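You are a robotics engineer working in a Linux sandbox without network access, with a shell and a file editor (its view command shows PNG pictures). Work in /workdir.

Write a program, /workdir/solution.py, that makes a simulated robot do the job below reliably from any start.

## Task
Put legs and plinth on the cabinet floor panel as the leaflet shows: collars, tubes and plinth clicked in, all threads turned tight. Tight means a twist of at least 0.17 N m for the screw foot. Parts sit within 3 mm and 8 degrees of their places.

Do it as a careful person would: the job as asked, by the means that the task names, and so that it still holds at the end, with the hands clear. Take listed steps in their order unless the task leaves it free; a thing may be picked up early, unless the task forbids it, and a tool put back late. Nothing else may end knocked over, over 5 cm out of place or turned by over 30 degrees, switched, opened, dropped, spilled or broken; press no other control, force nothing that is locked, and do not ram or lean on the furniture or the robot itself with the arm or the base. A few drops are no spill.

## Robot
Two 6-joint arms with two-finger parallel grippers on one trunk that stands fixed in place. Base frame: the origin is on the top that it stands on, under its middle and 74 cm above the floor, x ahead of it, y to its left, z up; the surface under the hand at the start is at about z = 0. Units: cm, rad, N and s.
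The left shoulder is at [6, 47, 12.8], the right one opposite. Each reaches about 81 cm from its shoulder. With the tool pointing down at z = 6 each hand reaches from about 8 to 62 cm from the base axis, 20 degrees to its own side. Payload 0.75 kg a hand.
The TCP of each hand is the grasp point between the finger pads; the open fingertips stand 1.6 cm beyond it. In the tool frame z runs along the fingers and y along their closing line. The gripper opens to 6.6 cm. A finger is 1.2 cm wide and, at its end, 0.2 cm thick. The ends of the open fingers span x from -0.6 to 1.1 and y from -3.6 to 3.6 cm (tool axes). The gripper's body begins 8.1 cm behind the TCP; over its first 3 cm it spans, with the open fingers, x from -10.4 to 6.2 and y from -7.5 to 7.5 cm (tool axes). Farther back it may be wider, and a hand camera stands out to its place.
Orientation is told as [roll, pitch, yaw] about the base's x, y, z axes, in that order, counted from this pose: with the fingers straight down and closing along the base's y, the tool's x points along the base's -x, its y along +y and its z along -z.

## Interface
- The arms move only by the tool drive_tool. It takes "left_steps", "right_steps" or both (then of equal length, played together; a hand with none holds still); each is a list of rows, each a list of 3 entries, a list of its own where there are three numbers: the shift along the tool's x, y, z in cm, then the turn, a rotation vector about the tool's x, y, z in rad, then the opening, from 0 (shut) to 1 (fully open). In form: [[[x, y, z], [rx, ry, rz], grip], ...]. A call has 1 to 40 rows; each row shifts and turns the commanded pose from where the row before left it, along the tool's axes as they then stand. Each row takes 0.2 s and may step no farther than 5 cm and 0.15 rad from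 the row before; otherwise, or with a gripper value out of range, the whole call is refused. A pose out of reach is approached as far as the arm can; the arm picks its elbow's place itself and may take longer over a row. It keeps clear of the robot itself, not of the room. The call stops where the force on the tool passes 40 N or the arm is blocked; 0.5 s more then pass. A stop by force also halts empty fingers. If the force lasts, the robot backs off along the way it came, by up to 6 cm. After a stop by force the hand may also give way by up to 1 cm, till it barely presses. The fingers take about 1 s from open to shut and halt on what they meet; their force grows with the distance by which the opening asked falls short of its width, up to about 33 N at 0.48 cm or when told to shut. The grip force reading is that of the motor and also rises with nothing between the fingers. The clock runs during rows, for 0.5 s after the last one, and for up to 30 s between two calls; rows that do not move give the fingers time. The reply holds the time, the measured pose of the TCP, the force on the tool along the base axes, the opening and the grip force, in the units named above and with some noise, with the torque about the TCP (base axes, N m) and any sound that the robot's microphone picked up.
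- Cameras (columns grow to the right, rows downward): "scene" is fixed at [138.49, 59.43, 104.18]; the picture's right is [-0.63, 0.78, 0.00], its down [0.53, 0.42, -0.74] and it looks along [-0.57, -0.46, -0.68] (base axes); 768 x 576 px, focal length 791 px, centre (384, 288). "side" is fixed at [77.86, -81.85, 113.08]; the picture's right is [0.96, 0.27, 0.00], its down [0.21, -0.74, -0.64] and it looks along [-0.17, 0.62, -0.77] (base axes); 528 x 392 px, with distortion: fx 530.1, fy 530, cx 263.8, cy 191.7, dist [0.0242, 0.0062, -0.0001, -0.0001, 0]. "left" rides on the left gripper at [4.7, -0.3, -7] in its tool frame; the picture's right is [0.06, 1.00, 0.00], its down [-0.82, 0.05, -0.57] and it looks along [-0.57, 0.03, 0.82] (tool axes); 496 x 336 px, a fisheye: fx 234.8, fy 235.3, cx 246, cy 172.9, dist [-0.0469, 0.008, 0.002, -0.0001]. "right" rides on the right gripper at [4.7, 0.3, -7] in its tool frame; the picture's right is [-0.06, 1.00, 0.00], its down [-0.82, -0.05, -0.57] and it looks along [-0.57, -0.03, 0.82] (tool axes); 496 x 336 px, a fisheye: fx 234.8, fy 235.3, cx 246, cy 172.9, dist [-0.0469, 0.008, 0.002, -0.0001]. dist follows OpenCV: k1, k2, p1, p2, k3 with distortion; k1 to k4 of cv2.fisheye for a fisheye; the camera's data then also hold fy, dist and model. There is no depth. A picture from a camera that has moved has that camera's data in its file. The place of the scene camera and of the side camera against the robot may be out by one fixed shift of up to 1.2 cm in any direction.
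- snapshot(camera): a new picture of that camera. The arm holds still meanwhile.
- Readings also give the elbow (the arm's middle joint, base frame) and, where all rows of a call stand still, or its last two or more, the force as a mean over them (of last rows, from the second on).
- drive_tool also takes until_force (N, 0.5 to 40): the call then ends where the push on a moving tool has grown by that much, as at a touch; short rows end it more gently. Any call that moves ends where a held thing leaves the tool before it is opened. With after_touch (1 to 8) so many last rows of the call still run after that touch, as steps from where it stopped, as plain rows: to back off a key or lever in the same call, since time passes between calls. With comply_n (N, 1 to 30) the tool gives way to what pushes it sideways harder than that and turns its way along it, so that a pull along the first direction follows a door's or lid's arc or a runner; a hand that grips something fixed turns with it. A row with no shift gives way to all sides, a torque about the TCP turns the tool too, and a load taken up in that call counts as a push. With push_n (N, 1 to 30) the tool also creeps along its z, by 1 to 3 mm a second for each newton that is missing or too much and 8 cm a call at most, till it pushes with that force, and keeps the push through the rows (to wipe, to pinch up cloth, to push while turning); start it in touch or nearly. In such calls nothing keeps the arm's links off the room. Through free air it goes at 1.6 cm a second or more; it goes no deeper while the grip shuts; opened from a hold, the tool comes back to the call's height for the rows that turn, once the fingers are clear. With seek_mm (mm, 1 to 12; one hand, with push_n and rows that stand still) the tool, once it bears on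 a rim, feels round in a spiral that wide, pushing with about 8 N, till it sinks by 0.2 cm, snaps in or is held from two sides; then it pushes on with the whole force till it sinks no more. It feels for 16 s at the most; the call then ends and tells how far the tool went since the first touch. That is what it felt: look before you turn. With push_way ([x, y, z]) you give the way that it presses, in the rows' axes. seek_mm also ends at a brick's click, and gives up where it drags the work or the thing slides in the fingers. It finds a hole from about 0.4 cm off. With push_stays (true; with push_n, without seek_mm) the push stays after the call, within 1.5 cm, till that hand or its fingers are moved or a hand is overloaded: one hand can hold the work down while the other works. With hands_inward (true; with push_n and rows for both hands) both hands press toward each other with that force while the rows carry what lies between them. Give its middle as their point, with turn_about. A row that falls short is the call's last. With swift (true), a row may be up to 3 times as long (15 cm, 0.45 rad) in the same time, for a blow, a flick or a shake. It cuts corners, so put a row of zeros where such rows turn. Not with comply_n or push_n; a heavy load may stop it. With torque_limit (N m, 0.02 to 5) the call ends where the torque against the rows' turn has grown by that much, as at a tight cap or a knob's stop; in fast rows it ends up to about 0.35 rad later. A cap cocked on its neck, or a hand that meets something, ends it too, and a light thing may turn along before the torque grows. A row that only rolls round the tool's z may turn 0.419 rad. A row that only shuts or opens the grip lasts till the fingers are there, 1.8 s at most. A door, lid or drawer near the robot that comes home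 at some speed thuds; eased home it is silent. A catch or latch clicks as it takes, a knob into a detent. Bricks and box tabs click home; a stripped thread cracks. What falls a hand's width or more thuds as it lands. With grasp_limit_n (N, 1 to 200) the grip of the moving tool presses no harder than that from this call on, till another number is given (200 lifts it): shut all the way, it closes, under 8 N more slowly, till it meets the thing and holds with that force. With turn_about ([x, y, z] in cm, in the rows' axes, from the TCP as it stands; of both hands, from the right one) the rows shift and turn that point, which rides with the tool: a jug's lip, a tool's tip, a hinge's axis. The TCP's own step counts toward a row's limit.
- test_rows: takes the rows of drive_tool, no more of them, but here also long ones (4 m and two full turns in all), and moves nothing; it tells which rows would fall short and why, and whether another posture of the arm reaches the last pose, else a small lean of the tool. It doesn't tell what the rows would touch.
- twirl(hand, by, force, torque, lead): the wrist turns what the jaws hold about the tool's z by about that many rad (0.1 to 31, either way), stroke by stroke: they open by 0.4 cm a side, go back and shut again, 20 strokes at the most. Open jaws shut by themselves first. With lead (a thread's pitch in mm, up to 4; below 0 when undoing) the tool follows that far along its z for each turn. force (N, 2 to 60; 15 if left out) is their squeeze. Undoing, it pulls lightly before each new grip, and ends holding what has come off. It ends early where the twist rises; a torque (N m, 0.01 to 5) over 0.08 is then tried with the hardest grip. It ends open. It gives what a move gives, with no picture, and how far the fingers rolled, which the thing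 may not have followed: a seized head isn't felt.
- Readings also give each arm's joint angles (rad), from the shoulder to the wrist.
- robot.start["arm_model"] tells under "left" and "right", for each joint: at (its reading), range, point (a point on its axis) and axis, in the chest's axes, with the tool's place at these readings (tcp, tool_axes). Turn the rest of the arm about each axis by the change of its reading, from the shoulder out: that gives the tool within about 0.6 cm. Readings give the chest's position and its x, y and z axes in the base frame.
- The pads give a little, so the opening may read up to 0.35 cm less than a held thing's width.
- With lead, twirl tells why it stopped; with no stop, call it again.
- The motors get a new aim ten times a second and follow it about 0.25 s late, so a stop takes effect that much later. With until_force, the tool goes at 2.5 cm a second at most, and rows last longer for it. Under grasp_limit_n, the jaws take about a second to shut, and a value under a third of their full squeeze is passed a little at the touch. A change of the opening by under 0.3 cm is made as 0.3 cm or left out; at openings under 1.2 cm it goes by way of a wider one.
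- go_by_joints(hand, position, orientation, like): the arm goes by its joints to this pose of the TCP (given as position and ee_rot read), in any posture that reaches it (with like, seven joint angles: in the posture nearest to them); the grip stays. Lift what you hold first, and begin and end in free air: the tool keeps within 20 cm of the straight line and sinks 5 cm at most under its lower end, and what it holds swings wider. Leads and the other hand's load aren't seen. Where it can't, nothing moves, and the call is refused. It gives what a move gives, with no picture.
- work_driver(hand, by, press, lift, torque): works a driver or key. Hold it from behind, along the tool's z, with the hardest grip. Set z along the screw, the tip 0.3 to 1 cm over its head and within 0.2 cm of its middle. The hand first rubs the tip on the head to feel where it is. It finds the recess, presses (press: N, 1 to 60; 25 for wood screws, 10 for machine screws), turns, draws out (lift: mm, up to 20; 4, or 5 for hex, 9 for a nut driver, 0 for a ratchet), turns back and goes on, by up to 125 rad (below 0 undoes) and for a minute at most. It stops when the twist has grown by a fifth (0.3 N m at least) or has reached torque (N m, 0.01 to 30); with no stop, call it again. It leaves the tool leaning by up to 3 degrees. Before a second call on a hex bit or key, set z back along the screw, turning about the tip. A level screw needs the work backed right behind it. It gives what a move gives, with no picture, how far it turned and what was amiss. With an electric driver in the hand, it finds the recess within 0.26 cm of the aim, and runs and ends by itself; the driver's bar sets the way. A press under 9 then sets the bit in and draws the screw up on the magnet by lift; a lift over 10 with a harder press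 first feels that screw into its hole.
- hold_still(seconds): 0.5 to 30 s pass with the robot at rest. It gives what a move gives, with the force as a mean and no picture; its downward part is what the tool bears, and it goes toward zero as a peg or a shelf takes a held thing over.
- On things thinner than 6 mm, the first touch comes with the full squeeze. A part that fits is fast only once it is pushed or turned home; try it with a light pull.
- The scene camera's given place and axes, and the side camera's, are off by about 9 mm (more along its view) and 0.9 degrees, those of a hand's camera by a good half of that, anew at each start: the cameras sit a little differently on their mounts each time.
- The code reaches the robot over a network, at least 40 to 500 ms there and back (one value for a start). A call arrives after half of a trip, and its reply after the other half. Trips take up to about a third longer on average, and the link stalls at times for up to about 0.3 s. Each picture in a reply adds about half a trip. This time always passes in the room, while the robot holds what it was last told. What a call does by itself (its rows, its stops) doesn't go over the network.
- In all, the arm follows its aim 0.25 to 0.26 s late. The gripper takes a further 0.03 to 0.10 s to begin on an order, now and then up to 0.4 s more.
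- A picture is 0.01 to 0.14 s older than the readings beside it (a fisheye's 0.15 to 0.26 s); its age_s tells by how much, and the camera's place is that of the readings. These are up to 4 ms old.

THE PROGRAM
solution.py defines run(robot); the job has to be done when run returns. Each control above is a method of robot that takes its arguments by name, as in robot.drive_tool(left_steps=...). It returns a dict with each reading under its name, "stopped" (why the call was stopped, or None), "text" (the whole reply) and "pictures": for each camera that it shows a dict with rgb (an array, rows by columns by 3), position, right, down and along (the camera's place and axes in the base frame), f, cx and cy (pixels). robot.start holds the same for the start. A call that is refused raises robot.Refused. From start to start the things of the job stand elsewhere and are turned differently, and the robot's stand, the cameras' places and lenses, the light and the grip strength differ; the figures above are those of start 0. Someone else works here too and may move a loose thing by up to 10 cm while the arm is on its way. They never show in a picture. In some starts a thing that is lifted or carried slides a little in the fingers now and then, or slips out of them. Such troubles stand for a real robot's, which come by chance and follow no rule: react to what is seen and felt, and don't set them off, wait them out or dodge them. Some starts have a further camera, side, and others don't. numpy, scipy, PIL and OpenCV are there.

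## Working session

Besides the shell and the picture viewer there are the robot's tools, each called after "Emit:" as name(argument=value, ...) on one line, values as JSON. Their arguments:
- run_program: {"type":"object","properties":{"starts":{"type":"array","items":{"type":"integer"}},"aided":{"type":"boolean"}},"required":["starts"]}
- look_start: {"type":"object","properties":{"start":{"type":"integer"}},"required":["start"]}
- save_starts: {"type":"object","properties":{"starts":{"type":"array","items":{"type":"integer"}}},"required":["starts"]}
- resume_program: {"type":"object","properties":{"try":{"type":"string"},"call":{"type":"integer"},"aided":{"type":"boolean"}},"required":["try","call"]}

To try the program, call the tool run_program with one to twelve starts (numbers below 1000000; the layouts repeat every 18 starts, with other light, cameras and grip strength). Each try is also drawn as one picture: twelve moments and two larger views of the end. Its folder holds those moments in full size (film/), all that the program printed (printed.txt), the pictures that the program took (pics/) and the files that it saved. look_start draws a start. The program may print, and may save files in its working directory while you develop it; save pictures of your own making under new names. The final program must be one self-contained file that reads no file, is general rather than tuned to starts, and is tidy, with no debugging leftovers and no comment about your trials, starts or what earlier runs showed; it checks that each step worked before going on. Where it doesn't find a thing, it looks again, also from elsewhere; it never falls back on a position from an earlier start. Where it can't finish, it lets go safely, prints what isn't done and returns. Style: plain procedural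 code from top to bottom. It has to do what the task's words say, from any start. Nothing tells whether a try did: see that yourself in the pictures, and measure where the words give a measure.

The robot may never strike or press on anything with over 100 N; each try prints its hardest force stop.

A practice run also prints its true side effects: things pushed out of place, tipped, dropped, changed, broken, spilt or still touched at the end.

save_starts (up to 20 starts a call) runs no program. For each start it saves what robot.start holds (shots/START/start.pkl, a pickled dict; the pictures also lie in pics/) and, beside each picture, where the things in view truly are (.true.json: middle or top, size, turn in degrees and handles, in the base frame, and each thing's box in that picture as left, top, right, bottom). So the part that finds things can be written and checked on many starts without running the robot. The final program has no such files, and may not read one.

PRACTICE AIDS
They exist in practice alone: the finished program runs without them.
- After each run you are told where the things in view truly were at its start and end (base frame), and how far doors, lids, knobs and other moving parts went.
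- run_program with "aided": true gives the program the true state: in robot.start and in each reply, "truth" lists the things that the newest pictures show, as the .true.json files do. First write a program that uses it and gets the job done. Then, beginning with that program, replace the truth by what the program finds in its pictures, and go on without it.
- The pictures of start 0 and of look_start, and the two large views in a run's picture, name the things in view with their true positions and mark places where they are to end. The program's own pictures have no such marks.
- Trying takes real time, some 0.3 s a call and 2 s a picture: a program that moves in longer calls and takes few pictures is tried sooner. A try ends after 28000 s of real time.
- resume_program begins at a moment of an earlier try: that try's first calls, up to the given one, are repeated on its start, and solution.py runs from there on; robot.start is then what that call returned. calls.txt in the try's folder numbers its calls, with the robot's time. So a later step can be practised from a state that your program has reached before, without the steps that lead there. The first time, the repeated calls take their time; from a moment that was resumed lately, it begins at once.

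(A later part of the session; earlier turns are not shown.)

```bash
cd /workdir; cat dev/p1_geom.py dev/p2_kin.py dev/p3_shapes.py
```

```text
import numpy as np
import cv2
from scipy.spatial import ConvexHull
from scipy.spatial.transform import Rotation

# ---------------------------------------------------------------- poses (cm, rad)

UP = np.array([0.0, 0.0, 1.0])
TOOL_DOWN = np.diag([-1.0, 1.0, -1.0])


def unit(v):
    return v / (np.linalg.norm(v, axis=-1, keepdims=True) + 1e-12)


def rot(w):
    return Rotation.from_rotvec(np.asarray(w, float)).as_matrix()


def rotvec(R):
    return Rotation.from_matrix(R).as_rotvec()


def pose(p=(0, 0, 0), R=None):
    T = np.eye(4)
    T[:3, 3] = p
    if R is not None:
        T[:3, :3] = R
    return T


def inv(T):
    return np.linalg.inv(T)


def frame(p, axes):
    """The pose at p whose axes are nearest to the three given ones."""
    u, _, vt = np.linalg.svd(np.array(axes, float).T)
    return pose(p, u @ vt)


def put(T, P):
    return np.asarray(P, float) @ T[:3, :3].T + T[:3, 3]


def nudged(T, d):
    """T shifted by d[:3] and turned about its own origin by d[3:], both in the outer frame."""
    return pose(T[:3, 3] + d[:3], rot(d[3:]) @ T[:3, :3])


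def shifted(T, d):
    return pose(T[:3, 3] + np.asarray(d, float), T[:3, :3])


def gap(A, B):
    """The nudge that takes pose B to pose A."""
    return np.r_[A[:3, 3] - B[:3, 3], rotvec(A[:3, :3] @ B[:3, :3].T)]


def yaw_of(T):
    return np.arctan2(T[1, 0], T[0, 0])


def lean_of(T):
    return np.arccos(np.clip(T[2, 2], -1, 1))


def wrap(a):
    return (a + np.pi) % (2 * np.pi) - np.pi


# ---------------------------------------------------------------- cameras

def camera_pose(pic):
    return frame(pic["position"], [pic["right"], pic["down"], pic["along"]])


def bend(pic, r):
    """Distance from the picture's centre, in focal lengths, of a ray at angle r to the axis."""
    k = pic.get("dist", np.zeros(5))
    if pic.get("model") == "fisheye":
        s = r * r
        return r * (1 + s * (k[0] + s * (k[1] + s * (k[2] + s * k[3]))))
    t = np.tan(np.minimum(r, 1.2))
    return t * (1 + t * t * (k[0] + t * t * k[1]))


def project(pic, P):
    """Pixels of points given in the camera's frame."""
    rho = np.hypot(P[..., 0], P[..., 1]) + 1e-9
    s = bend(pic, np.minimum(np.arctan2(rho, P[..., 2]), 1.7)) / rho
    return np.stack([pic["cx"] - 0.5 + pic["f"] * s * P[..., 0],
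                     pic["cy"] - 0.5 + pic.get("fy", pic["f"]) * s * P[..., 1]], -1)


def rays(pic, uv):
    """Unit rays in the camera's frame through pixels."""
    x = (uv[..., 0] + 0.5 - pic["cx"]) / pic["f"]
    y = (uv[..., 1] + 0.5 - pic["cy"]) / pic.get("fy", pic["f"])
    d = np.hypot(x, y) + 1e-9
    table = np.linspace(0, 1.5 if pic.get("model") == "fisheye" else 1.1, 1500)
    r = np.interp(d, bend(pic, table), table)
    return np.stack([np.sin(r) * x / d, np.sin(r) * y / d, np.cos(r)], -1)


def in_picture(pic, uv, margin=3):
    h, w = pic["rgb"].shape[:2]
    ok = (uv[..., 0] > margin) & (uv[..., 0] < w - 1 - margin) & (uv[..., 1] > margin) & (uv[..., 1] < h - 1 - margin)
    if pic.get("model") == "fisheye":
        ok &= np.hypot(uv[..., 0] - pic["cx"], uv[..., 1] - pic["cy"]) < 0.5 * w - 3 - margin
    return ok


def pixel_grid(pic, step):
    h, w = pic["rgb"].shape[:2]
    return np.stack(np.meshgrid(np.arange((step - 1) / 2, w, step), np.arange((step - 1) / 2, h, step)), -1)


def sample(image, uv):
    m = np.ascontiguousarray(uv, np.float32)
    return cv2.remap(image, m, None, cv2.INTER_LINEAR, borderMode=cv2.BORDER_REPLICATE)

# ---------------------------------------------------------------- the arms' kinematics

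JOINTS = [0, 1, 3, 4, 5, 6]


def arm_from_model(model, chest):
    points = put(chest, np.array(model["point"])[JOINTS])
    axes = unit(np.array(model["axis"])[JOINTS] @ chest[:3, :3].T)
    return {"at": np.array(model["at"])[JOINTS], "range": np.array(model["range"])[JOINTS],
            "points": points, "axes": axes, "tool": chest @ frame(model["tcp"], model["tool_axes"])}


def forward(arm, q):
    """The tool's pose and its Jacobian at joint angles q."""
    T = np.eye(4)
    points, axes = [], []
    for point, axis, R in zip(arm["points"], arm["axes"], rot(arm["axes"] * (q - arm["at"])[:, None])):
        points.append(put(T, point))
        axes.append(T[:3, :3] @ axis)
        T = T @ pose(point - R @ point, R)
    T = T @ arm["tool"]
    axes = np.array(axes)
    return T, np.vstack([np.cross(axes, T[:3, 3] - np.array(points)).T, axes.T])


def inverse(arm, T, q):
    """Joint angles near q for a tool pose, and how far they fall short of it."""
    scale = np.array([1, 1, 1, 20, 20, 20.0])
    for _ in range(60):
        now, J = forward(arm, q)
        e = gap(T, now) * scale
        if np.linalg.norm(e) < 1e-3:
            break
        J = J * scale[:, None]
        step = np.linalg.solve(J.T @ J + 0.3 * np.eye(6), J.T @ e)
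        q = np.clip(q + step * min(1, 0.3 / (np.abs(step).max() + 1e-9)), arm["range"][:, 0], arm["range"][:, 1])
        q[2] = max(q[2], 0.25)
    return q, np.linalg.norm(e)


def read_pose(reply, hand):
    return pose(reply[hand + "_position"], Rotation.from_euler("xyz", reply[hand + "_ee_rot"]).as_matrix() @ TOOL_DOWN)


def read_joints(reply, hand):
    return np.array(reply[hand + "_joint angles"], float)[JOINTS]

# ---------------------------------------------------------------- shapes of the kit's parts and of the fingers

ROOM, FINGER, BLACK, WHITE, STRIPE, MAT, WOOD, BLUE, CREAM, TABLE, SHADE = range(11)
COLOURS = np.array([[140, 132, 120], [35, 35, 35], [32, 32, 33], [232, 232, 232], [155, 165, 185], [100, 107, 120],
                    [135, 95, 45], [105, 113, 132], [200, 195, 175], [195, 192, 183], [125, 120, 103]], float)


def ring(r, z0, z1, colour, bore=0.0):
    return {"r": r, "z": (z0, z1), "bore": bore, "colour": colour}


def hull(points, colour, traced=True):
    """A convex solid: its faces' planes and its sharp edges."""
    h = ConvexHull(np.array(points, float))
    edges = [h.points[np.delete(h.simplices[i], k)] for i in range(len(h.simplices))
             for k, j in enumerate(h.neighbors[i]) if i < j and h.equations[i, :3] @ h.equations[j, :3] < 0.999]
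    return {"planes": np.unique(h.equations.round(5), axis=0), "edges": edges if traced else [], "colour": colour,
            "low": h.min_bound, "high": h.max_bound, "z": (h.min_bound[2], h.max_bound[2])}


def box(x, y, z, colour, traced=True):
    return hull([(a, b, c) for a in x for b in y for c in z], colour, traced)


# The panel's frame: origin in the middle of its upper face, -x toward the edge marked for the plinth.
HOLES = np.array([[-3.5, -13.5, 0], [6.0, -13.5, 0], [-3.5, 13.5, 0], [6.0, 13.5, 0]])
HOLE_RADIUS = 1.72
PANEL_TOP = 2.7
MAT_TOP = 0.9
IN_STAND = np.array([-15.1, 0, 0.9])

# A part's origin is the middle of its underside; the plinth's lies between the tips of its two hooks.
SHAPES = {
    "panel": [dict(box((-10.5, 10.5), (-19, 19), (-1.8, 0), WOOD), top=WHITE, patch=((-9.8, -18.7), (-8.4, 18.7), STRIPE), holes=HOLES)],
    "board": [box((-19.7, 11.3), (-40, 40), (-2.7, -2.0), WOOD), box((-19.48, 11.08), (-39.78, 39.78), (-2.6, -1.8), MAT),
              box((-28, 13), (-46, 43), (-3, -2.7), TABLE, False)]
             + [box((-18.2, -4.0), (y - 2, y + 2), (-1.8, -0.4), WOOD) for y in (26.2, 35.2)]
             + [box(x, (y - 1.5, y + 1.5), (-1.8, 0.4), WOOD) for y in (-8, 8) for x in ((-19.3, -17.93), (-16.67, -15.3))],
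    "collar": [ring(1.66, 0, 1.0, BLACK), ring(2.79, 1.0, 1.38, BLACK), ring(2.13, 1.38, 3.36, BLACK)],
    "tube": [ring(1.665, 0, 8.14, BLACK)],
    "foot": [ring(1.17, 0, 2.9, BLACK), ring(2.55, 2.9, 4.0, BLACK)],
    "clip": [dict(ring(2.24, 0, 1.6, SHADE, 1.75), top=CREAM), dict(box((-2.6, -2.1), (-0.55, 0.55), (0, 1.6), SHADE), top=CREAM),
             dict(box((-4.2, -2.6), (-0.8, 0.8), (0, 1.6), SHADE), top=CREAM, patch=((-3.85, -0.45), (-2.95, 0.45), SHADE))],
    "plinth": [dict(box((-2.8, -1.6), (-19, 19), (-2.7, 6.5), BLUE), top=STRIPE)]
              + [box(x, (y - w, y + w), z, ROOM, False) for y in (-13.5, 13.5)
                 for x, w, z in (((-1.6, -1.5), 1.2, (0.9, 3.5)), ((-1.5, 0.4), 0.5, (1.4, 1.9)), ((-0.35, 0.35), 0.35, (0, 1.4)))],
}


# The leaflet stands beyond the board's plinth side; the hands keep out of these steps of room.
LEAFLET_ROOM = [box((-55, x), (-26, 26), (-3, z), ROOM) for x, z in ((-24.5, 6), (-30, 15), (-36, 24))]


def thing(kind, T):
    return {"kind": kind, "T": T, "shape": SHAPES[kind]}


def colour_at(solid, P):
    """The colours at points on a solid whose upper face differs from its sides and may bear a patch and holes."""
    colour = np.full(len(P), solid["top"])
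    if "patch" in solid:
        low, high, patch = solid["patch"]
        colour[((P[:, :2] > low) & (P[:, :2] < high)).all(1)] = patch
    for hole in solid.get("holes", []):
        colour[np.linalg.norm(P - hole, axis=1) < HOLE_RADIUS] = solid["colour"]
    colour[P[:, 2] < solid["z"][1] - 1e-3] = solid["colour"]
    return colour


def cast(things, origin, directions):
    """For rays from one point: the distance, colour and number of the first thing that each meets."""
    n = len(directions)
    depth, colour, owner = np.full(n, 1e4), np.full(n, ROOM), np.full(n, -1)
    with np.errstate(divide="ignore", invalid="ignore"):
        for k, t in enumerate(things):
            o = (origin - t["T"][:3, 3]) @ t["T"][:3, :3]
            d = directions @ t["T"][:3, :3] + 1e-12
            for s in t["shape"]:
                if "planes" in s:
                    slope = d @ s["planes"][:, :3].T
                    at = -(s["planes"][:, :3] @ o + s["planes"][:, 3]) / slope
                    near = np.where(slope < 0, at, -1e9).max(1)
                    far = np.where(slope > 0, at, 1e9).min(1)
                else:
                    a, b = d[:, 0] ** 2 + d[:, 1] ** 2, d[:, :2] @ o[:2]
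                    root = np.sqrt(b * b - a * (o[:2] @ o[:2] - s["r"] ** 2))
                    z0, z1 = (s["z"][0] - o[2]) / d[:, 2], (s["z"][1] - o[2]) / d[:, 2]
                    near = np.maximum((-b - root) / a, np.minimum(z0, z1))
                    far = np.minimum((-b + root) / a, np.maximum(z0, z1))
                    if s["bore"]:
                        root = np.sqrt(b * b - a * (o[:2] @ o[:2] - s["bore"] ** 2))
                        near = np.where((near > (-b - root) / a) & (near < (-b + root) / a), (-b + root) / a, near)
                hit = (near < far) & (near > 0) & (near < depth)
                depth[hit], colour[hit], owner[hit] = near[hit], s["colour"], k
                if "top" in s:
                    colour[hit] = colour_at(s, o + d[hit] * near[hit, None])
    return depth, colour, owner


def render(pic, C, things, uv):
    """What the camera at C should show at some pixels: distances, colours and the things' numbers."""
    return [a.reshape(uv.shape[:-1]) for a in cast(things, C[:3, 3], rays(pic, uv.reshape(-1, 2)) @ C[:3, :3].T)]


def line_points(a, b, step):
    a, b = np.array(a, float), np.array(b, float)
    n = max(2, int(np.linalg.norm(b - a) / step))
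    return np.hstack([a + (b - a) * ((np.arange(n) + 0.5) / n)[:, None], np.tile(unit(b - a), (n, 1))])


def circle_points(centre, r, step):
    a = np.linspace(0, 2 * np.pi, max(16, int(2 * np.pi * r / step)), endpoint=False)
    return np.c_[centre + r * np.c_[np.cos(a), np.sin(a), 0 * a], -np.sin(a), np.cos(a), 0 * a]


def outline(t, eye):
    """Points and directions, in the thing's own frame, along the lines where it may show an edge."""
    o = put(inv(t["T"]), eye)
    step = {"panel": 0.7, "board": 0.7, "plinth": 0.3, "clip": 0.18}.get(t["kind"], 0.25)
    out = [np.zeros((0, 6))]
    for s in t["shape"]:
        if "planes" in s:
            out += [line_points(a, b, step) for a, b in s["edges"]]
        else:
            out += [circle_points([0, 0, z], r, step) for z in s["z"] for r in (s["r"], s["bore"]) if r]
            if np.hypot(o[0], o[1]) > s["r"]:
                for side in (-1, 1):
                    a = np.arctan2(o[1], o[0]) + side * np.arccos(s["r"] / np.hypot(o[0], o[1]))
                    x, y = s["r"] * np.cos(a), s["r"] * np.sin(a)
                    out.append(line_points([x, y, s["z"][0]], [x, y, s["z"][1]], step))
        out += [circle_points(hole, HOLE_RADIUS, 0.25) for hole in s.get("holes", [])]
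        if "patch" in s:
            (x0, y0), (x1, y1), _ = s["patch"]
            corners = [(x, y, s["z"][1]) for x, y in ((x0, y0), (x1, y0), (x1, y1), (x0, y1))]
            out += [line_points(corners[i - 1], corners[i], step) for i in range(4)]
    return np.vstack(out)


def finger_shape(side):
    tip = [(x, side * y, 1.63) for x in (-0.17, 0.82) for y in (0, 0.18)]
    root = [(x, side * y, -3) for x in (-1.79, 1.75) for y in (0.44, 2.16)]
    blade = hull(tip + root, FINGER, False)
    blade["edges"] = [np.array(e) for e in ((tip[0], tip[2]), (tip[0], root[0]), (tip[3], root[3]))]
    heel = [(x, side * y, z) for y in (0.4, 3.6) for x, z in ((-2, -3), (1.8, -3), (2.7, -4.4), (2.7, -6), (1.8, -8), (-3.2, -8))]
    return [blade, hull(heel, FINGER, False)]


FINGERS = {side: finger_shape(side) for side in (-1, 1)}


def fingers(tool, width):
    return [{"kind": "finger", "T": tool @ pose([0, side * width / 2, 0]), "shape": FINGERS[side]} for side in (-1, 1)]


def surface_points(points, step):
    """Points about `step` apart on the faces of the convex hull of some points."""
    h = ConvexHull(np.array(points, float))
    out = []
    for a, b, c in h.points[h.simplices]:
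        n = int(max(np.linalg.norm(b - a), np.linalg.norm(c - a), np.linalg.norm(c - b)) / step) + 1
        out += [a + (b - a) * i / n + (c - a) * j / n for i in range(n + 1) for j in range(n + 1 - i)]
    out = np.array(out)
    return out[np.unique(np.round(out / step), axis=0, return_index=True)[1]]


def box_points(x, y, z, step):
    return surface_points([(a, b, c) for a in x for b in y for c in z], step)


BLADE_POINTS = surface_points([(x, y, 1.63) for x in (-0.2, 0.85) for y in (0, 0.25)]
                              + [(x, y, -3) for x in (-1.8, 1.8) for y in (0.4, 2.2)], 0.7)
HEEL_POINTS = box_points((-2.6, 2.6), (0.3, 2.5), (-8.1, -3.4), 1.1)
BODY_POINTS = np.vstack([box_points((-3.5, 2.7), (-7.5, 7.5), (-13, -8.1), 1.6), box_points((2.7, 6.2), (-1.8, 1.8), (-10, -5.8), 1.2),
                         box_points((-10.4, -3.5), (-2.5, 2.5), (-14, -8.1), 2.0), box_points((-3.5, 3.5), (-3.5, 3.5), (-23, -13), 2.5)])


def hand_points(width, blades=True):
    finger = (np.vstack([BLADE_POINTS, HEEL_POINTS]) if blades else HEEL_POINTS) + [0, width / 2, 0]
    return np.vstack([finger, finger * [1, -1, 1], BODY_POINTS])


def distance(things, P):
    """How far each point is from the nearest of the things; less than zero inside."""
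    least = np.full(P.shape[:-1], 1e3)
    for t in things:
        p = (P - t["T"][:3, 3]) @ t["T"][:3, :3]
        for s in t["shape"]:
            if "planes" in s:
                d = np.maximum(s["low"] - p, p - s["high"])
            else:
                r = np.hypot(p[..., 0], p[..., 1])
                d = np.stack([np.maximum(r - s["r"], s["bore"] - r) if s["bore"] else r - s["r"],
                              np.maximum(s["z"][0] - p[..., 2], p[..., 2] - s["z"][1])], -1)
            least = np.minimum(least, np.sqrt((np.maximum(d, 0) ** 2).sum(-1)) + np.minimum(d.max(-1), 0))
    return least
```

```bash
cd /workdir; cat dev/p4_fit.py dev/p4b_find.py
```

```text
# ---------------------------------------------------------------- fitting the shapes to a picture

def picture(pic):
    """The picture with its float copy, its gain in each channel and the colours that things should have in it."""
    return dict(pic, image=pic["rgb"].astype(np.float32), gain=np.ones(3), colours=COLOURS)


def judge_light(pic, C, things, before=1.0):
    """Set a picture's gain and colours by how bright it shows the mat, the panel and the plinth."""
    uv = pixel_grid(pic, 10)
    colour = render(pic, C, things, uv)[1]
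    known = np.isin(colour, (MAT, WHITE, BLUE)) & in_picture(pic, uv)
    gains = np.geomspace(0.5, 2.6, 120)
    wanted = np.minimum(COLOURS[colour[known]] * gains[:, None, None], 255)
    misfit = np.minimum(np.log(wanted / (sample(pic["image"], uv)[known] + 1)) ** 2, 0.2) * (1 + (colour[known, None] == MAT))
    pic["gain"] = gains[(misfit.sum(1) + 3 * np.log(gains[:, None] / before) ** 2).argmin(0)]
    pic["colours"] = np.minimum(COLOURS * pic["gain"], 255)


def visible_edges(pic, C, things, used):
    """The edges that the things numbered in `used` should show from the camera pose C."""
    eye, to_camera = C[:3, 3], inv(C)
    rows = [outline(things[k], eye) for k in used]
    owner = np.concatenate([np.full(len(r), k) for k, r in zip(used, rows)])
    local = np.vstack([r[:, :3] for r in rows])
    P = np.vstack([put(things[k]["T"], r[:, :3]) for k, r in zip(used, rows)])
    D = np.vstack([r[:, 3:] @ things[k]["T"][:3, :3].T for k, r in zip(used, rows)])
    Pc = put(to_camera, P)
    uv = project(pic, Pc)
    along = project(pic, put(to_camera, P + 0.01 * D)) - uv
    keep = in_picture(pic, uv, 5) & (Pc[:, 2] > 0)
    owner, local, P, uv, along = owner[keep], local[keep], P[keep], uv[keep], along[keep]
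    normal = unit(along)[:, ::-1] * [1, -1]
    steps = np.array([-2.5, -0.3, 0.3, 2.5])
    depth, colour, hit = render(pic, C, things, uv[:, None] + normal[:, None] * steps[:, None])
    keep = (colour[:, 0] == colour[:, 1]) & (colour[:, 2] == colour[:, 3]) & (colour[:, 1] != colour[:, 2])
    keep &= (depth[:, 1:3].min(1) > np.linalg.norm(P - eye, axis=1) * 0.97 - 0.1) & (hit[:, 1:3] == owner[:, None]).any(1)
    keep &= (colour != FINGER).all(1)
    keep &= (colour != ROOM).all(1) | np.isin(colour, (BLACK, WHITE)).any(1)
    keep &= np.linalg.norm(pic["colours"][colour[:, 2]] - pic["colours"][colour[:, 1]], axis=1) > 55 * min(1, pic["gain"].mean())
    return {"owner": owner[keep], "local": local[keep], "uv": uv[keep], "normal": normal[keep],
            "sides": colour[keep, 1:3], "weight": np.minimum(1, np.linalg.norm(along[keep], axis=1) * 100 * 0.25 / 2.5)}


def edge_strength(pic, edges, reach):
    """How well the picture matches each edge at every half pixel along its normal."""
    steps = np.arange(-reach - 2, reach + 2.01, 0.5)
    at = edges["uv"][:, None] + edges["normal"][:, None] * steps[:, None]
    along = edges["normal"][:, None, ::-1] * [1, -1]
    line = (sample(pic["image"], at) + sample(pic["image"], at + along) + sample(pic["image"], at - along)) / 3
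    a, b = pic["colours"][edges["sides"][:, 0]], pic["colours"][edges["sides"][:, 1]]
    level = np.einsum("nsc,nc->ns", line, (b - a) / ((b - a) ** 2).sum(1)[:, None])
    strength = level[:, 6:-2] - level[:, 2:-6]
    bright = np.log(line.mean(2) + 15)
    off = np.maximum(np.abs(bright[:, :-8] - np.log(a.mean(1) + 15)[:, None]), np.abs(bright[:, 8:] - np.log(b.mean(1) + 15)[:, None]))
    likeness = np.exp(-(np.maximum(off - 0.35, 0) / 0.35) ** 2) * in_picture(pic, at[:, 4:-4], 2)
    return steps[4:-4], strength, likeness


def find_edges(pic, edges, reach):
    """How far along its normal each edge shows, and whether it shows at all."""
    steps, strength, likeness = edge_strength(pic, edges, reach)
    peak = np.zeros_like(strength, bool)
    peak[:, 1:-1] = (strength[:, 1:-1] >= strength[:, :-2]) & (strength[:, 1:-1] > strength[:, 2:])
    score = np.minimum(strength, 0.6) * likeness * peak
    k = np.clip((score * (1 - 0.4 * (steps / reach) ** 2)).argmax(1), 1, len(steps) - 2)
    i = np.arange(len(k))
    a, b, c = strength[i, k - 1], strength[i, k], strength[i, k + 1]
    return steps[k] + 0.5 * np.clip(0.5 * (c - a) / (2 * b - a - c + 1e-9), -1, 1), score[i, k] > 0.15


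def edge_slopes(pic, C, things, edges):
    """Where each edge lies, and the pixels that it moves along its normal per shift of its thing."""
    poses = np.array([t["T"] for t in things])[edges["owner"]]
    P = np.einsum("nij,nj->ni", poses[:, :3, :3], edges["local"]) + poses[:, :3, 3]
    to_camera = inv(C)
    return P, np.stack([((project(pic, put(to_camera, P + 0.01 * e)) - edges["uv"]) * edges["normal"]).sum(1) * 100 for e in np.eye(3)], 1)


def fit(pic, C, things, spread, free=None, used=None, reaches=(12, 8, 5, 3, 2, 2)):
    """Fit the camera's pose, and the poses of the free things, to the edges in a picture.

    spread is the covariance of the camera's guess, and free maps a thing's number to the covariance of its guess.
    The free things are updated in place. Returns the camera's pose, the covariance of all that was fitted
    and, for each thing, how many edges it should show against known things and how many of them were found."""
    free = free or {}
    used = [k for k, t in enumerate(things) if t["kind"] != "finger"] if used is None else used
    riders = {k: [k] + [i for i, t in enumerate(things) if "hole" in t and things[k]["kind"] == "panel"] for k in free}
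    n = 6 + 6 * len(free)
    prior = np.zeros((n, n))
    for j, S in enumerate([spread] + list(free.values())):
        prior[6 * j:6 * j + 6, 6 * j:6 * j + 6] = np.linalg.inv(S)
    guesses = [C] + [things[k]["T"] for k in free]
    H, seen = prior, np.zeros((len(things), 2))
    for reach in reaches:
        edges = visible_edges(pic, C, things, used)
        if len(edges["uv"]) < 5:
            break
        offset, found = find_edges(pic, edges, reach)
        P, g = edge_slopes(pic, C, things, edges)
        J = np.hstack([-g, -np.cross(P - C[:3, 3], g)] + [np.hstack([g, np.cross(P - things[k]["T"][:3, 3], g)])
                                                         * np.isin(edges["owner"], riders[k])[:, None] for k in free])
        drift = np.concatenate([gap(a, b) for a, b in zip([C] + [things[k]["T"] for k in free], guesses)])
        step = np.zeros(n)
        for width in np.geomspace(reach, max(0.5, reach / 6), 6):
            w = found * edges["weight"] / (1 + ((offset - J @ step) / width) ** 2) ** 2 / max(1.0, width) ** 2
            H = prior + (J.T * w) @ J
            step = np.linalg.solve(H, (J.T * w) @ offset - prior @ drift)
        C = nudged(C, step[:6])
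        for j, k in enumerate(free):
            origin = things[k]["T"][:3, 3]
            move = nudged(pose(origin), step[6 + 6 * j:12 + 6 * j]) @ pose(-origin)
            for i in riders[k]:
                things[i]["T"] = move @ things[i]["T"]
        good = found & (np.abs(offset - J @ step) < 1.0)
        sure = edges["weight"] * (edges["sides"] != ROOM).all(1)
        seen = np.stack([np.bincount(edges["owner"], w, len(things)) for w in (sure, sure * good)], 1)
    return C, np.linalg.inv(H), seen


def share(seen):
    return seen[..., 1].sum() / max(seen[..., 0].sum(), 1)


def covariance(shift, turn):
    return np.diag(np.r_[np.ones(3) * shift, np.ones(3) * turn] ** 2)


def level(shift, turn=1e-3):
    """The covariance of a thing that stands on a level face."""
    return covariance([shift, shift, 1e-3], [1e-4, 1e-4, turn])


def align_roughly(pic, C, things, spread):
    """The camera pose within its spread at which the picture's light and dark best match the things."""
    h, w = pic["rgb"].shape[:2]
    uv = pixel_grid(pic, 9)
    solid = [t for t in things if t["kind"] != "finger" and not t.get("held")]
    carried = [t for t in things if t["kind"] == "finger" or t.get("held")]
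    depth, colour, _ = render(pic, C, solid, uv)
    clear = (render(pic, C, carried, uv)[2] < 0) & in_picture(pic, uv, 0)
    mask = cv2.resize(cv2.erode(clear.astype(np.float32), np.ones((2, 2))), (w, h))
    keep = (colour != ROOM) & (depth < 80)
    P, wanted = rays(pic, uv[keep]) @ C[:3, :3].T * depth[keep, None], np.log(COLOURS[colour[keep]] + 20)
    wanted = np.c_[wanted.mean(1), 1.5 * (wanted[:, 0] - wanted[:, 2])]
    image = np.log(pic["image"] + 20)
    image = np.dstack([image.mean(2), 1.5 * (image[..., 0] - image[..., 2]), mask])
    image = cv2.GaussianBlur(image, (0, 0), 1.5)
    random = np.random.default_rng(0)
    prior = np.linalg.inv(spread)
    mean, S = np.zeros(6), spread
    for _ in range(7):
        tries = np.vstack([mean, random.multivariate_normal(mean, S, 250)])
        at = project(pic, (P - tries[:, None, :3]) @ (rot(tries[:, 3:]) @ C[:3, :3]))
        got = sample(image, at)
        weight = got[..., 2:] * in_picture(pic, at, 0)[..., None]
        total = weight.sum(1, keepdims=True) + 1e-6
        a = got[..., :2] - (got[..., :2] * weight).sum(1, keepdims=True) / total
        b = wanted - (wanted * weight).sum(1, keepdims=True) / total
        score = (a * b * weight).sum((1, 2)) / np.sqrt((a * a * weight).sum((1, 2)) * (b * b * weight).sum((1, 2)) + 1e-6)
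        score -= 0.003 * np.einsum("ni,ij,nj->n", tries, prior, tries)
        best = tries[np.argsort(-score)[:20]]
        S = 0.7 * np.cov(best.T) + 0.3 * S
        mean = best.mean(0)
    return nudged(C, mean)


def fit_mount(pic, mount, width):
    """Where the hand's camera really sits, told by the outline of the fingers, and the share of it that was found."""
    blades = [{"kind": "blade", "T": f["T"], "shape": [dict(f["shape"][0], colour=BLACK)]} for f in fingers(np.eye(4), width)]
    edges = visible_edges(pic, mount, blades, [0, 1])
    P = np.array([put(blades[k]["T"], p) for k, p in zip(edges["owner"], edges["local"])])
    outward = np.where(edges["sides"][:, :1] == BLACK, 3, -3) * edges["normal"]
    grey = np.log(cv2.GaussianBlur(pic["image"].mean(2), (0, 0), 1.5) + 20)
    span = np.arange(-1.8, 1.81, 0.15)
    tries = np.stack(np.meshgrid(span, span, span), -1).reshape(-1, 3)
    uv = project(pic, (P - mount[:3, 3] - tries[:, None]) @ mount[:3, :3])
    score = np.clip(sample(grey, uv + outward) - sample(grey, uv - outward), -1, 0.8).mean(1)
    best = score.argmax()
    pic = dict(pic, colours=COLOURS.copy())
    pic["colours"][[BLACK, ROOM]] = np.median(sample(pic["image"], np.stack([uv[best] - outward, uv[best] + outward])), 1)
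    mount = fit(pic, shifted(mount, tries[best]), blades, covariance(0.5, 0.005), reaches=(8, 5, 3, 2, 2))[0]
    edges = visible_edges(pic, mount, blades, [0, 1])
    if len(edges["uv"]) < 5:
        return mount, 0.0
    offset, found = find_edges(pic, edges, 2)
    return mount, np.mean(found & (np.abs(offset) < 1))

# ---------------------------------------------------------------- finding the kit and its loose parts

KIT = {"collar": 4, "tube": 4, "clip": 2, "foot": 4}


def guess_panel(pic, C):
    """The poses at which the picture, seen from above, is most like a white panel on a darker ground."""
    xs, ys, span = np.arange(-5, 115, 0.5), np.arange(-75, 75, 0.5), np.arange(-30, 30.1, 0.5)
    uv = project(pic, put(inv(C), np.stack(np.broadcast_arrays(xs[:, None], ys, PANEL_TOP), -1)))
    image = np.log(sample(pic["image"].mean(2), uv) + 20)
    image += np.random.default_rng(0).normal(0, 0.05, image.shape).astype(np.float32)
    yaws, scores, poses = np.radians(np.arange(0, 360, 4)), [], []
    for yaw in yaws:
        x, y, _ = np.moveaxis(np.stack(np.broadcast_arrays(span[:, None], span, 0), -1) @ rot(UP * yaw), -1, 0)
        white, ground = (np.abs(x) < 10.5) & (np.abs(y) < 19), (x > -16) & (x < 11.5) & (np.abs(y) < 24)
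        scores.append(cv2.matchTemplate(image, np.float32(white), cv2.TM_CCOEFF_NORMED, mask=np.float32(ground)))
    scores = np.nan_to_num(scores)
    for _ in range(6):
        k, i, j = np.unravel_index(scores.argmax(), scores.shape)
        scores[:, max(i - 24, 0):i + 24, max(j - 24, 0):j + 24] = -1
        poses += [pose([xs[i] + 30, ys[j] + 30, PANEL_TOP], rot(UP * (yaws[k] + flip))) for flip in (0, np.pi)]
    return poses


def find_kit(pic):
    """The panel, the board under it and the plinth in the board's stand as one picture shows them, or None."""
    spread, fits = covariance(1.2, 0.02), []
    for T in guess_panel(pic, camera_pose(pic)):
        kit = [{"kind": "board", "T": T, "shape": SHAPES["panel"] + SHAPES["board"]}]
        judge_light(pic, camera_pose(pic), kit)
        C, _, seen = fit(pic, camera_pose(pic), kit, spread, {0: level(2, 0.1)}, reaches=(16, 12, 8, 5, 3, 2, 2))
        fits.append((seen[0, 1], C, kit[0]["T"]))
    _, C, T = max(fits, key=lambda f: f[0])
    things = [thing("panel", T), thing("board", T), thing("plinth", T @ pose(IN_STAND))]
    judge_light(pic, C, things)
    seen = fit(pic, C, things, spread, {0: level(1, 0.03), 2: level(0.5, 0.005)})[2]
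    trace("kit", None, T[:3, 3], np.degrees(yaw_of(T)), [round(f[0]) for f in fits], seen.round().tolist(), pic["gain"])
    return things if share(seen[0]) > 0.55 and seen[:, 1].sum() > 60 else None


def tints(view):
    """For each pixel of a view: how black it is, how creamy, and how far off the known things lie behind it."""
    pic, C, things = view
    h, w = pic["rgb"].shape[:2]
    depth, colour, _ = render(pic, C, things, pixel_grid(pic, 4))
    depth = np.where(cv2.dilate(np.uint8(colour == FINGER), np.ones((5, 5))), 0, depth)
    image = cv2.GaussianBlur(pic["image"], (0, 0), 0.7)
    rgb = image / pic["gain"]
    bright = rgb.mean(2)
    warmth = (rgb[..., 0] - rgb[..., 2]) / (bright + 20)
    creamy = np.clip(warmth / 0.04 - 0.5, 0, 1) * np.clip((0.5 - warmth) / 0.1, 0, 1) * np.clip(bright / 20 - 3, 0, 1)
    on_mat = cv2.resize(np.float32(colour == MAT), (w, h))
    creamy = np.maximum(creamy, on_mat * np.clip((image.min(2) / pic["colours"][MAT].min() - 1.25) / 0.15, 0, 1))
    return np.dstack([np.clip((82 - bright) / 24, 0, 1), creamy,
                      cv2.resize(np.float32(depth), (w, h), interpolation=cv2.INTER_NEAREST)]).astype(np.float32)


def filled(sights, P, tint):
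    """For points: how well a tint shows there in the view that shows it least, and whether any view sees them."""
    least, seen = np.ones(P.shape[:-1]), np.zeros(P.shape[:-1], bool)
    for pic, C, image in sights:
        p = put(inv(C), P)
        uv = project(pic, p)
        got = np.vstack([sample(image, uv[i:i + 30000]) for i in range(0, len(uv), 30000)])
        sees = in_picture(pic, uv) & (np.linalg.norm(p, axis=-1) < got[..., 2])
        least, seen = np.where(sees, np.minimum(least, got[..., tint]), least), seen | sees
    return least * seen, seen


def probe_points(kind):
    """Points just under a part's skin, and points in the air close round it."""
    P = np.random.default_rng(0).uniform([-5.5, -4, 0.2], [4, 4, 9.5], (30000, 3))
    d = distance([thing(kind, np.eye(4))], P)
    return P[(d > -0.45) & (d < -0.12)][:100], P[(d > 0.4) & (d < 1.1)][:120]


def footing(job, P):
    """Points brought down on what they stand on: the panel, the mat or the table."""
    P = P * [1, 1, 0] + (job["board"]["T"][2, 3] - PANEL_TOP) * UP
    for t, solid in ((job["board"], SHAPES["board"][1]), (job["panel"], SHAPES["panel"][0])):
        p = put(inv(t["T"]), P)[:, :2]
        P[((p > solid["low"][:2]) & (p < solid["high"][:2])).all(1), 2] = t["T"][2, 3] + solid["high"][2]
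    return P


def candidates(job, sights, kind):
    """The poses at which the views' tints leave room for a standing part of a kind, the likeliest first."""
    body, air = probe_points(kind)
    tint = int(kind == "clip")
    P = footing(job, put(job["board"]["T"], [(x, y, 0) for x in np.arange(-28, 18, 0.6) for y in np.arange(-48, 48, 0.6)]))
    value, seen = filled(sights, P[:, None] + body[np.hypot(body[:, 0], body[:, 1]) < 2.6][:12], tint)
    P = P[value.sum(1) > np.maximum(0.3 * seen.sum(1), 2)]
    if not len(P):
        return []
    (a, m), (b, n) = (filled(sights, P[:, None] + points, tint) for points in (body, air))
    score = a.sum(1) / np.maximum(m.sum(1), 50) - b.sum(1) / np.maximum(n.sum(1), 1)
    best = []
    for p in P[np.argsort(-score)][:np.sum(score > 0.15)]:
        if len(best) < 20 and apart(p, best + known_parts(job), 2.5):
            best.append(thing(kind, pose(p)))
    return best


def known_parts(job):
    return [t for t in job["things"] if t["kind"] in KIT]


def apart(p, things, least):
    return all(np.hypot(*(p - t["T"][:3, 3])[:2]) > least for t in things)


def match_outline(views, part):
    """Shift a part to where its outline best matches all views at once. Returns how much of it shows there."""
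    span = np.arange(-1.35, 1.36, 0.15)
    shifts = np.array([(x, y, 0) for x in span for y in span])
    total, count = np.zeros(len(shifts)), 20
    for pic, C, things in views:
        edges = visible_edges(pic, C, things + [part], [len(things)])
        if len(edges["uv"]):
            uv = project(pic, put(inv(C), put(part["T"], edges["local"]) + shifts[:, None]))
            lighter = 1.5 * edges["normal"] * np.sign(np.diff(COLOURS[edges["sides"]].mean(2)))
            ratio = (sample(pic["image"], uv + lighter).mean(2) + 20) / (sample(pic["image"], uv - lighter).mean(2) + 20)
            total += np.clip(np.log(ratio) / 0.35, -0.5, 1) @ edges["weight"]
            count += edges["weight"].sum()
    part["T"] = shifted(part["T"], shifts[total.argmax()])
    return total.max() / count


def missing(job, kind):
    return KIT[kind] - sum(t["kind"] == kind for t in job["things"])


def find_parts(job, views):
    """Add the loose parts that the views show to the job's things, as many as are missing of each kind."""
    sights = [(view[0], view[1], tints(view)) for view in views]
    parts = [part for kind in KIT if missing(job, kind) for part in candidates(job, sights, kind)]
    for score, part in sorted(((match_outline(views, part), part) for part in parts), key=lambda pair: -pair[0]):
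        kind = part["kind"]
        if score > 0.3 and missing(job, kind) and apart(part["T"][:3, 3], known_parts(job), 3.2):
            turned = [thing(kind, pose(part["T"][:3, 3], rot(UP * yaw))) for yaw in np.radians(np.arange(0, 360, 15 if kind == "clip" else 360))]
            scores = [match_outline(views, t) for t in turned]
            trace("found", None, kind, turned[np.argmax(scores)]["T"][:3, 3], 15 * np.argmax(scores), round(max(scores), 2))
            if max(scores) > 0.52:
                part = dict(turned[np.argmax(scores)], spread=level(0.3, 0.15 if kind == "clip" else 1e-3))
                for things in [job["things"]] + [view[2] for view in views]:
                    things.append(part)
```

```bash
cd /workdir; cat dev/p5_arm.py dev/p6_move.py
```

```text
# ---------------------------------------------------------------- knowing where a hand really is

class Setback(Exception):
    """A step went otherwise than planned."""


HANDS = ("left", "right")
FULL_WIDTH = 6.6
# What is unknown of an arm: its joints' offsets, a nudge of its base and a nudge of its tool.
ARM_SPREAD = np.r_[0.015, 0.025, 0.04, 0.06, 0.06, 0.06, 2.0, 2.0, 1.5, 0.008, 0.008, 0.02, [0.3] * 3, [0.015] * 3]


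def corrected_model(model, errors):
    base = nudged(pose(model["points"][1]), errors[6:12]) @ pose(-model["points"][1])
    return {"at": model["at"] - errors[:6], "range": model["range"], "points": put(base, model["points"]),
            "axes": model["axes"] @ base[:3, :3].T, "tool": base @ model["tool"] @ pose(errors[12:15], rot(errors[15:]))}


def new_arm(start, hand):
    model = arm_from_model(start["arm_model"][hand], frame(start["chest position"], start["chest axes"]))
    q = inverse(model, read_pose(start, hand), read_joints(start, hand))[0]
    mount = inv(read_pose(start, hand)) @ camera_pose(start["pictures"][hand])
    return {"hand": hand, "model": model, "real": model, "errors": np.zeros(18), "doubt": np.diag(ARM_SPREAD ** 2),
            "q": q, "aim": q, "q_seen": q, "told_mount": mount, "mount": mount, "width": start[hand + "_width"],
            "grip": 1.0, "held": None, "in_hand": None, "way": np.zeros(6), "in_step": False, "parked": False,
            "gain": 1.0, "way_back": None}


def tool_pose(arm):
    return forward(arm["real"], arm["q"])[0]


def note(job, reply):
    """Take over the readings of a reply."""
    for arm in job["arms"].values():
        arm["q"] = inverse(arm["model"], read_pose(reply, arm["hand"]), read_joints(reply, arm["hand"]))[0]
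        arm["width"] = reply[arm["hand"] + "_width"]
        if arm["held"] is not None:
            arm["held"]["T"] = tool_pose(arm) @ arm["in_hand"]
    job["snaps"] += sum(line.startswith("heard") and ("snap" in line or "click" in line) for line in reply["text"].split("\n"))
    return reply


def camera_slopes(arm):
    C = tool_pose(arm) @ arm["mount"]
    return np.stack([gap(forward(corrected_model(arm["model"], arm["errors"] + 1e-4 * e), arm["q"])[0] @ arm["mount"], C) * 1e4
                     for e in np.eye(18)], 1)


def snapshot(job, camera):
    return picture(job["robot"].snapshot(camera=camera)["pictures"][camera])


def look(job, arm):
    """Take a picture with the hand's camera and fit the hand's pose, the panel and the loose parts to it.

    Returns the view: the picture, its camera's pose and all that it may show."""
    pic = snapshot(job, arm["hand"])
    arm["q"] = inverse(arm["model"], camera_pose(pic) @ inv(arm["told_mount"]), arm["q"])[0]
    moved = min(1.0, np.linalg.norm(arm["q"] - arm["q_seen"]))
    arm["doubt"][12:, 12:] += covariance(0.05, 0.002) * (moved + 0.05)
    arm["q_seen"] = arm["q"]
    H = camera_slopes(arm)
    spread = H @ arm["doubt"] @ H.T + covariance(0.02, 0.001)
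    guess = tool_pose(arm) @ arm["mount"]
    if arm["held"] is not None:
        arm["held"]["T"] = tool_pose(arm) @ arm["in_hand"]
    things = job["things"] + fingers(tool_pose(arm), arm["width"])
    used = [k for k, t in enumerate(job["things"]) if not t.get("held")]
    C, reaches = guess, (8, 5, 3, 2, 2)
    if np.trace(spread[3:, 3:]) > 0.015 ** 2:
        C, reaches = align_roughly(pic, guess, things, spread), (12, 8, 5, 3, 2, 2)
        things = job["things"] + fingers(C @ inv(arm["mount"]), arm["width"])
    judge_light(pic, C, things, arm["gain"])
    free = {k: things[k]["spread"] for k in used if "spread" in things[k] and "hole" not in things[k]}
    C, after, seen = fit(pic, C, things, spread, free, used, reaches)
    trace("look", arm, pic, C, things, seen, gap(C, guess))
    if share(seen) < 0.33:
        arm["doubt"] += np.diag(ARM_SPREAD ** 2) / 4
        raise Setback(f"the {arm['hand']} hand's picture does not match the kit")
    for j, k in enumerate(free):
        things[k]["spread"] = after[6 + 6 * j:12 + 6 * j, 6 + 6 * j:12 + 6 * j] + level(0.03, 1e-4 if things[k]["kind"] in ROUND else 0.003)
    for t, counts in zip(things, seen):
        t["seen"] = counts
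    gain = arm["doubt"] @ H.T @ np.linalg.inv(spread)
    arm["errors"] = arm["errors"] + gain @ gap(C, guess)
    arm["doubt"] = arm["doubt"] - gain @ (spread - after[:6, :6]) @ gain.T
    arm["real"], arm["gain"] = corrected_model(arm["model"], arm["errors"]), pic["gain"]
    return pic, C, job["things"] + fingers(C @ inv(arm["mount"]), arm["width"])


def look_from_afar(job, camera):
    """Take a picture with a fixed camera and fit that camera's pose and the panel's to it. Returns the view."""
    pic, things = snapshot(job, camera), list(job["things"])
    judge_light(pic, camera_pose(pic), things)
    used = [k for k, t in enumerate(things) if not t.get("held")]
    C, _, seen = fit(pic, camera_pose(pic), things, covariance(2, 0.025), {0: job["panel"]["spread"]}, used, (24, 16, 12, 8, 5, 3, 2, 2))
    trace("look", None, pic, C, things, seen, gap(C, camera_pose(pic)))
    judge_light(pic, C, things)
    return pic, C, things


def shows(view, part):
    """Whether a view shows the part where it is believed to be: most of its outline, or for a black part its whole body."""
    pic, C, things = view
    trace("shows", None, part["kind"], part["seen"])
    if part["kind"] not in ROUND:
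        return part["seen"][1] >= 0.3 * part["seen"][0] - 2
    if part["seen"][1] > max(6, 0.5 * part["seen"][0]):
        return True
    uv = project(pic, put(inv(C) @ part["T"], outline(part, C[:3, 3])[:, :3]))
    uv = np.stack(np.meshgrid(*np.linspace(uv.min(0), uv.max(0), 40).T), -1)
    own = (render(pic, C, things, uv)[2] == next(k for k, t in enumerate(things) if t is part)) & in_picture(pic, uv)
    own = cv2.erode(own.astype(np.uint8), np.ones((3, 3))) > 0
    dark = sample(pic["image"], uv).mean(2)[own] < 72 * pic["gain"].mean()
    trace("fill", None, part["kind"], part["seen"], own.sum(), dark.sum())
    return len(dark) > 100 and dark.mean() > 0.8


def refit(view, part, spread, reaches=(20, 14, 9, 6, 4, 3, 2, 2)):
    """Fit one part's pose to a view. Returns the covariance of that pose."""
    pic, C, things = view
    before = part["T"]
    k = next(k for k, t in enumerate(things) if t is part)
    _, after, seen = fit(pic, C, things, covariance(1e-3, 1e-4), {k: spread}, [k], reaches)
    part["seen"] = seen[k]
    trace("refit", None, pic, C, things, seen, gap(part["T"], before))
    return after[6:, 6:]


def slide_spread(tool, part):
    """The covariance of a held part's pose: it may slide between the pads and pivot about them, and a clip may turn."""
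    T = part["T"]
    lever = T[:3, 3] - (tool @ PAD)[:3, 3]
    ways = [np.r_[tool[:3, i] * s, 0, 0, 0] for i, s in enumerate((0.2, 0.04, 0.2))]
    ways += [np.r_[np.cross(tool[:3, i], lever), tool[:3, i]] * s for i, s in enumerate((0.006, 0.06, 0.006))]
    ways += [np.r_[0, 0, 0, T[:3, 2]] * 0.04 * (part["kind"] == "clip")]
    return np.array(ways).T @ np.array(ways)


def centred(kind, in_hand):
    """A part's pose in the hand after the fingers have drawn it to their middle and set it square to them."""
    if kind == "plinth":
        turn = np.cross(in_hand[:3, 0], np.array([0, np.sign(in_hand[1, 0]), 0]))
    else:
        turn = np.cross(in_hand[:3, 2], [0, -in_hand[1, 2], 0])
    at = put(in_hand, GRIP_AT[kind])
    return pose(at * [1, 0, 1], rot(turn)) @ pose(-at) @ in_hand


def look_at_held(job, arm):
    """Look, and measure how the held part sits in the fingers."""
    part = arm["held"]
    view = look(job, arm)
    tool = view[1] @ inv(arm["mount"])
    part["T"] = tool @ arm["in_hand"]
    spread = refit(view, part, slide_spread(tool, part))
    if part["kind"] == "plinth":
        refit(look_from_afar(job, "scene"), part, spread + covariance(0.01, 1e-4), (5, 3, 2, 2))
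    arm["in_hand"] = inv(tool) @ part["T"]
# ---------------------------------------------------------------- moving soft joints

SHOULDER = np.eye(6)[1]
STIFFNESS = np.array([105.0, 260.0, 330.0, 38.0, 100.0, 5.0])


def rows_through(arm, aims, rest=0, pace=1.0):
    """The rows that take the commanded pose through the given joint angles, with `rest` still rows at the end."""
    rows, T = [], forward(arm["model"], arm["aim"])[0]
    for aim in aims:
        start = arm["aim"]
        d = gap(forward(arm["model"], aim)[0], T)
        n = int(max(np.linalg.norm(d[:3]) / 3.0, np.linalg.norm(d[3:]) / 0.11, np.abs(aim - start).max() / 0.11) / pace) + 1
        for i in range(1, n + 1):
            before, T = T, forward(arm["model"], start + (aim - start) * i / n)[0]
            step = inv(before) @ T
            rows.append([step[:3, 3].tolist(), rotvec(step[:3, :3]).tolist(), arm["grip"]])
        arm["aim"] = aim
    return rows + [[[0, 0, 0], [0, 0, 0], arm["grip"]]] * rest


def play(job, arm, rows, **options):
    for i in range(0, len(rows), 40):
        reply = note(job, job["robot"].drive_tool(**{arm["hand"] + "_steps": rows[i:i + 40]}, **options))
        trace("drive", arm, reply)
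        if reply["stopped"]:
            arm["aim"], arm["in_step"] = arm["q"], False
            break
    return reply


def drive(job, arm, aims, rest=0, pace=1.0, **options):
    return play(job, arm, rows_through(arm, aims, rest, pace), **options)


def get_in_step(job, arm):
    """Command a whole pose once, so that the program knows exactly where the rows' steps begin."""
    T = forward(arm["model"], arm["aim"])[0]
    note(job, job["robot"].go_by_joints(hand=arm["hand"], position=T[:3, 3].tolist(), like=np.insert(arm["aim"], 2, 0).tolist(),
                                        orientation=Rotation.from_matrix(T[:3, :3] @ TOOL_DOWN).as_euler("xyz").tolist()))
    arm["in_step"] = True


def set_grip(job, arm, width, rest=1, **options):
    arm["grip"] = float(np.clip(width / FULL_WIDTH, 0, 1))
    return drive(job, arm, [], rest, **options)


def slack(arm, q):
    """How far each joint's aim must lie from q to bear the arm's weight, and how far beyond that to overcome friction."""
    T = forward(arm["model"], q)[0]
    wrist = T[:3, 3] - 16 * T[:3, 2] - arm["model"]["points"][1]
    r = np.hypot(wrist[0], wrist[1])
    return (-np.array([0, 0.007 + 0.0004 * r, 0.006 + 0.00012 * r, 0, -0.002, 0]),
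            np.array([0.002, 0.009 + 0.00027 * r, 0.008, 0.003, 0.004, 0.003]))


def leading_aims(arm, qs):
    """The aims for going from the first of the given joint angles through the others, each leading by the joint's friction."""
    aims = []
    for before, q in zip(qs, qs[1:]):
        weight, friction = slack(arm, q)
        arm["way"] = np.where(np.abs(q - before) > 0.002, np.sign(q - before), arm["way"])
        aims.append(q + weight + arm["way"] * friction)
    return aims


def follow(job, arm, qs, rest=0):
    return drive(job, arm, leading_aims(arm, [arm["q"]] + qs), rest)


def solve(arm, T, near=None):
    q, short = inverse(arm["real"], T, arm["q"] if near is None else near)
    if not short < 1.5:
        raise Setback(f"the {arm['hand']} arm does not reach {T[:3, 3].round(1)}")
    return q


def line_to(arm, T, step=1.0):
    """Joint angles along the straight line from the tool's pose to T."""
    now, q, qs = tool_pose(arm), arm["q"], []
    d = gap(T, now)
    n = int(max(np.linalg.norm(d[:3]) / step, np.linalg.norm(d[3:]) / 0.1)) + 1
    for i in range(1, n + 1):
        q = solve(arm, nudged(now, d * i / n), q)
        qs.append(q)
    return qs


def slopes_at(arm, q, in_hand):
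    """The pose of a frame that rides with the tool, and its Jacobian."""
    T, J = forward(arm["real"], q)
    P = T @ in_hand
    return P, np.vstack([J[:3] + np.cross(J[3:].T, P[:3, 3] - T[:3, 3]).T, J[3:]])


def lowered_to(arm, in_hand, height):
    """The joint angles at which the shoulder alone has brought a frame in the hand to a height."""
    q = arm["q"]
    for _ in range(3):
        P, J = slopes_at(arm, q, in_hand)
        q = q + SHOULDER * (height - P[2, 3]) / J[2, 1]
    return q


def trim(job, arm, in_hand, goal, allowed, landing=False, tries=5):
    """Bring a frame in the hand to its goal by small moves, made as far as may be by the joints that stick least.

    With `landing` it is only lined up, so that lowering the shoulder will bring it there. Returns what is left of the way."""
    for attempt in range(tries + 1):
        P, J = slopes_at(arm, lowered_to(arm, in_hand, goal[2, 3]) if landing else arm["q"], in_hand)
        e = gap(goal, P)
        trace("trim", arm, e)
        if np.abs(e / allowed).max() < 1 or attempt == tries:
            return e
        A, moving = J / allowed[:, None], np.ones(6, bool)
        for j, least in ((1, 0 if landing else 0.012), (0, 0.003), (2, 0.004), (3, 0.0015), (4, 0.0015), (5, 0.003), (5, 0)):
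            step = np.linalg.solve((A * moving).T @ (A * moving) + np.diag([2e4, 3e3, 3e3, 500, 500, 500]), (A * moving).T @ (e / allowed))
            moving[j] &= abs(step[j]) >= least
        if landing:
            step[1] = 0
        way = np.where(step != 0, np.sign(step), arm["way"])
        way[1] = np.sign(step[1])
        aim = arm["aim"] + step + (way - arm["way"]) * slack(arm, arm["q"])[1]
        arm["way"] = way
        drive(job, arm, [aim], 1)


def bear_down(job, arm, q, point, force, rest=1):
    """Aim so that the hand, held at q, presses straight down on a point with about that force."""
    T, J = forward(arm["real"], q)
    torque = -force * (J[2] + J[3:].T @ np.cross(point - T[:3, 3], UP)) / 100
    weight, friction = slack(arm, q)
    arm["way"] = SHOULDER * (force > 0)
    return drive(job, arm, [q + weight + arm["way"] * friction + torque / STIFFNESS], rest, 0.5)


def approach(azimuth, tilt):
    """The tool's axes when it points down and, by `tilt`, toward `azimuth`, with the fingers closing level."""
    return Rotation.from_euler("ZY", np.stack(np.broadcast_arrays(azimuth, -tilt), -1)).as_matrix() @ TOOL_DOWN


def bearing(arm, p):
    d = np.asarray(p)[:2] - arm["real"]["points"][1][:2]
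    return np.arctan2(d[1], d[0])


def stretch(arm, T):
    """The distance from the shoulder to the wrist with the tool at T."""
    wrist = put(inv(arm["real"]["tool"]), arm["real"]["points"][4])
    return np.linalg.norm(T[..., :3, :3] @ wrist + T[..., :3, 3] - arm["real"]["points"][1], axis=-1)


def held_points(arm):
    if arm["held"] is None:
        return np.zeros((0, 3))
    return put(arm["in_hand"], outline(arm["held"], np.array([0, 0, 1e3]))[::4, :3])


def obstacles(job, *but):
    return [t for t in job["things"] if not t.get("held") and not any(t is b for b in but)] + job["kept_clear"]


def path_clearance(job, arm, qs):
    points = np.vstack([hand_points(max(arm["width"], arm["grip"] * FULL_WIDTH)), held_points(arm)])
    steps = [qs[0]] + [a + (b - a) * f for a, b in zip(qs, qs[1:])
                       for f in np.linspace(0, 1, int(np.abs(b - a).max() / 0.05) + 2)[1:]]
    P = np.array([put(forward(arm["real"], q)[0], points) for q in steps])
    return distance(obstacles(job), P).min(1)


def travel(job, arm, T, rest=1, margin=2.5):
    """Go to T by the joints, raising the arm on the way as far as is needed to stay clear, and come down at the end."""
    if not arm["in_step"]:
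        get_in_step(job, arm)
    start, goal = arm["q"], solve(arm, T)
    margin = min(margin, path_clearance(job, arm, [start])[0] - 0.3, path_clearance(job, arm, [goal])[0] - 0.3)
    for lift in np.arange(0.05, 0.5, 0.05):
        qs = [start - (lift - 0.05) * SHOULDER, goal - lift * SHOULDER, goal][int(lift < 0.06):]
        if path_clearance(job, arm, [start] + qs).min() > margin:
            break
    return follow(job, arm, qs, rest)
```

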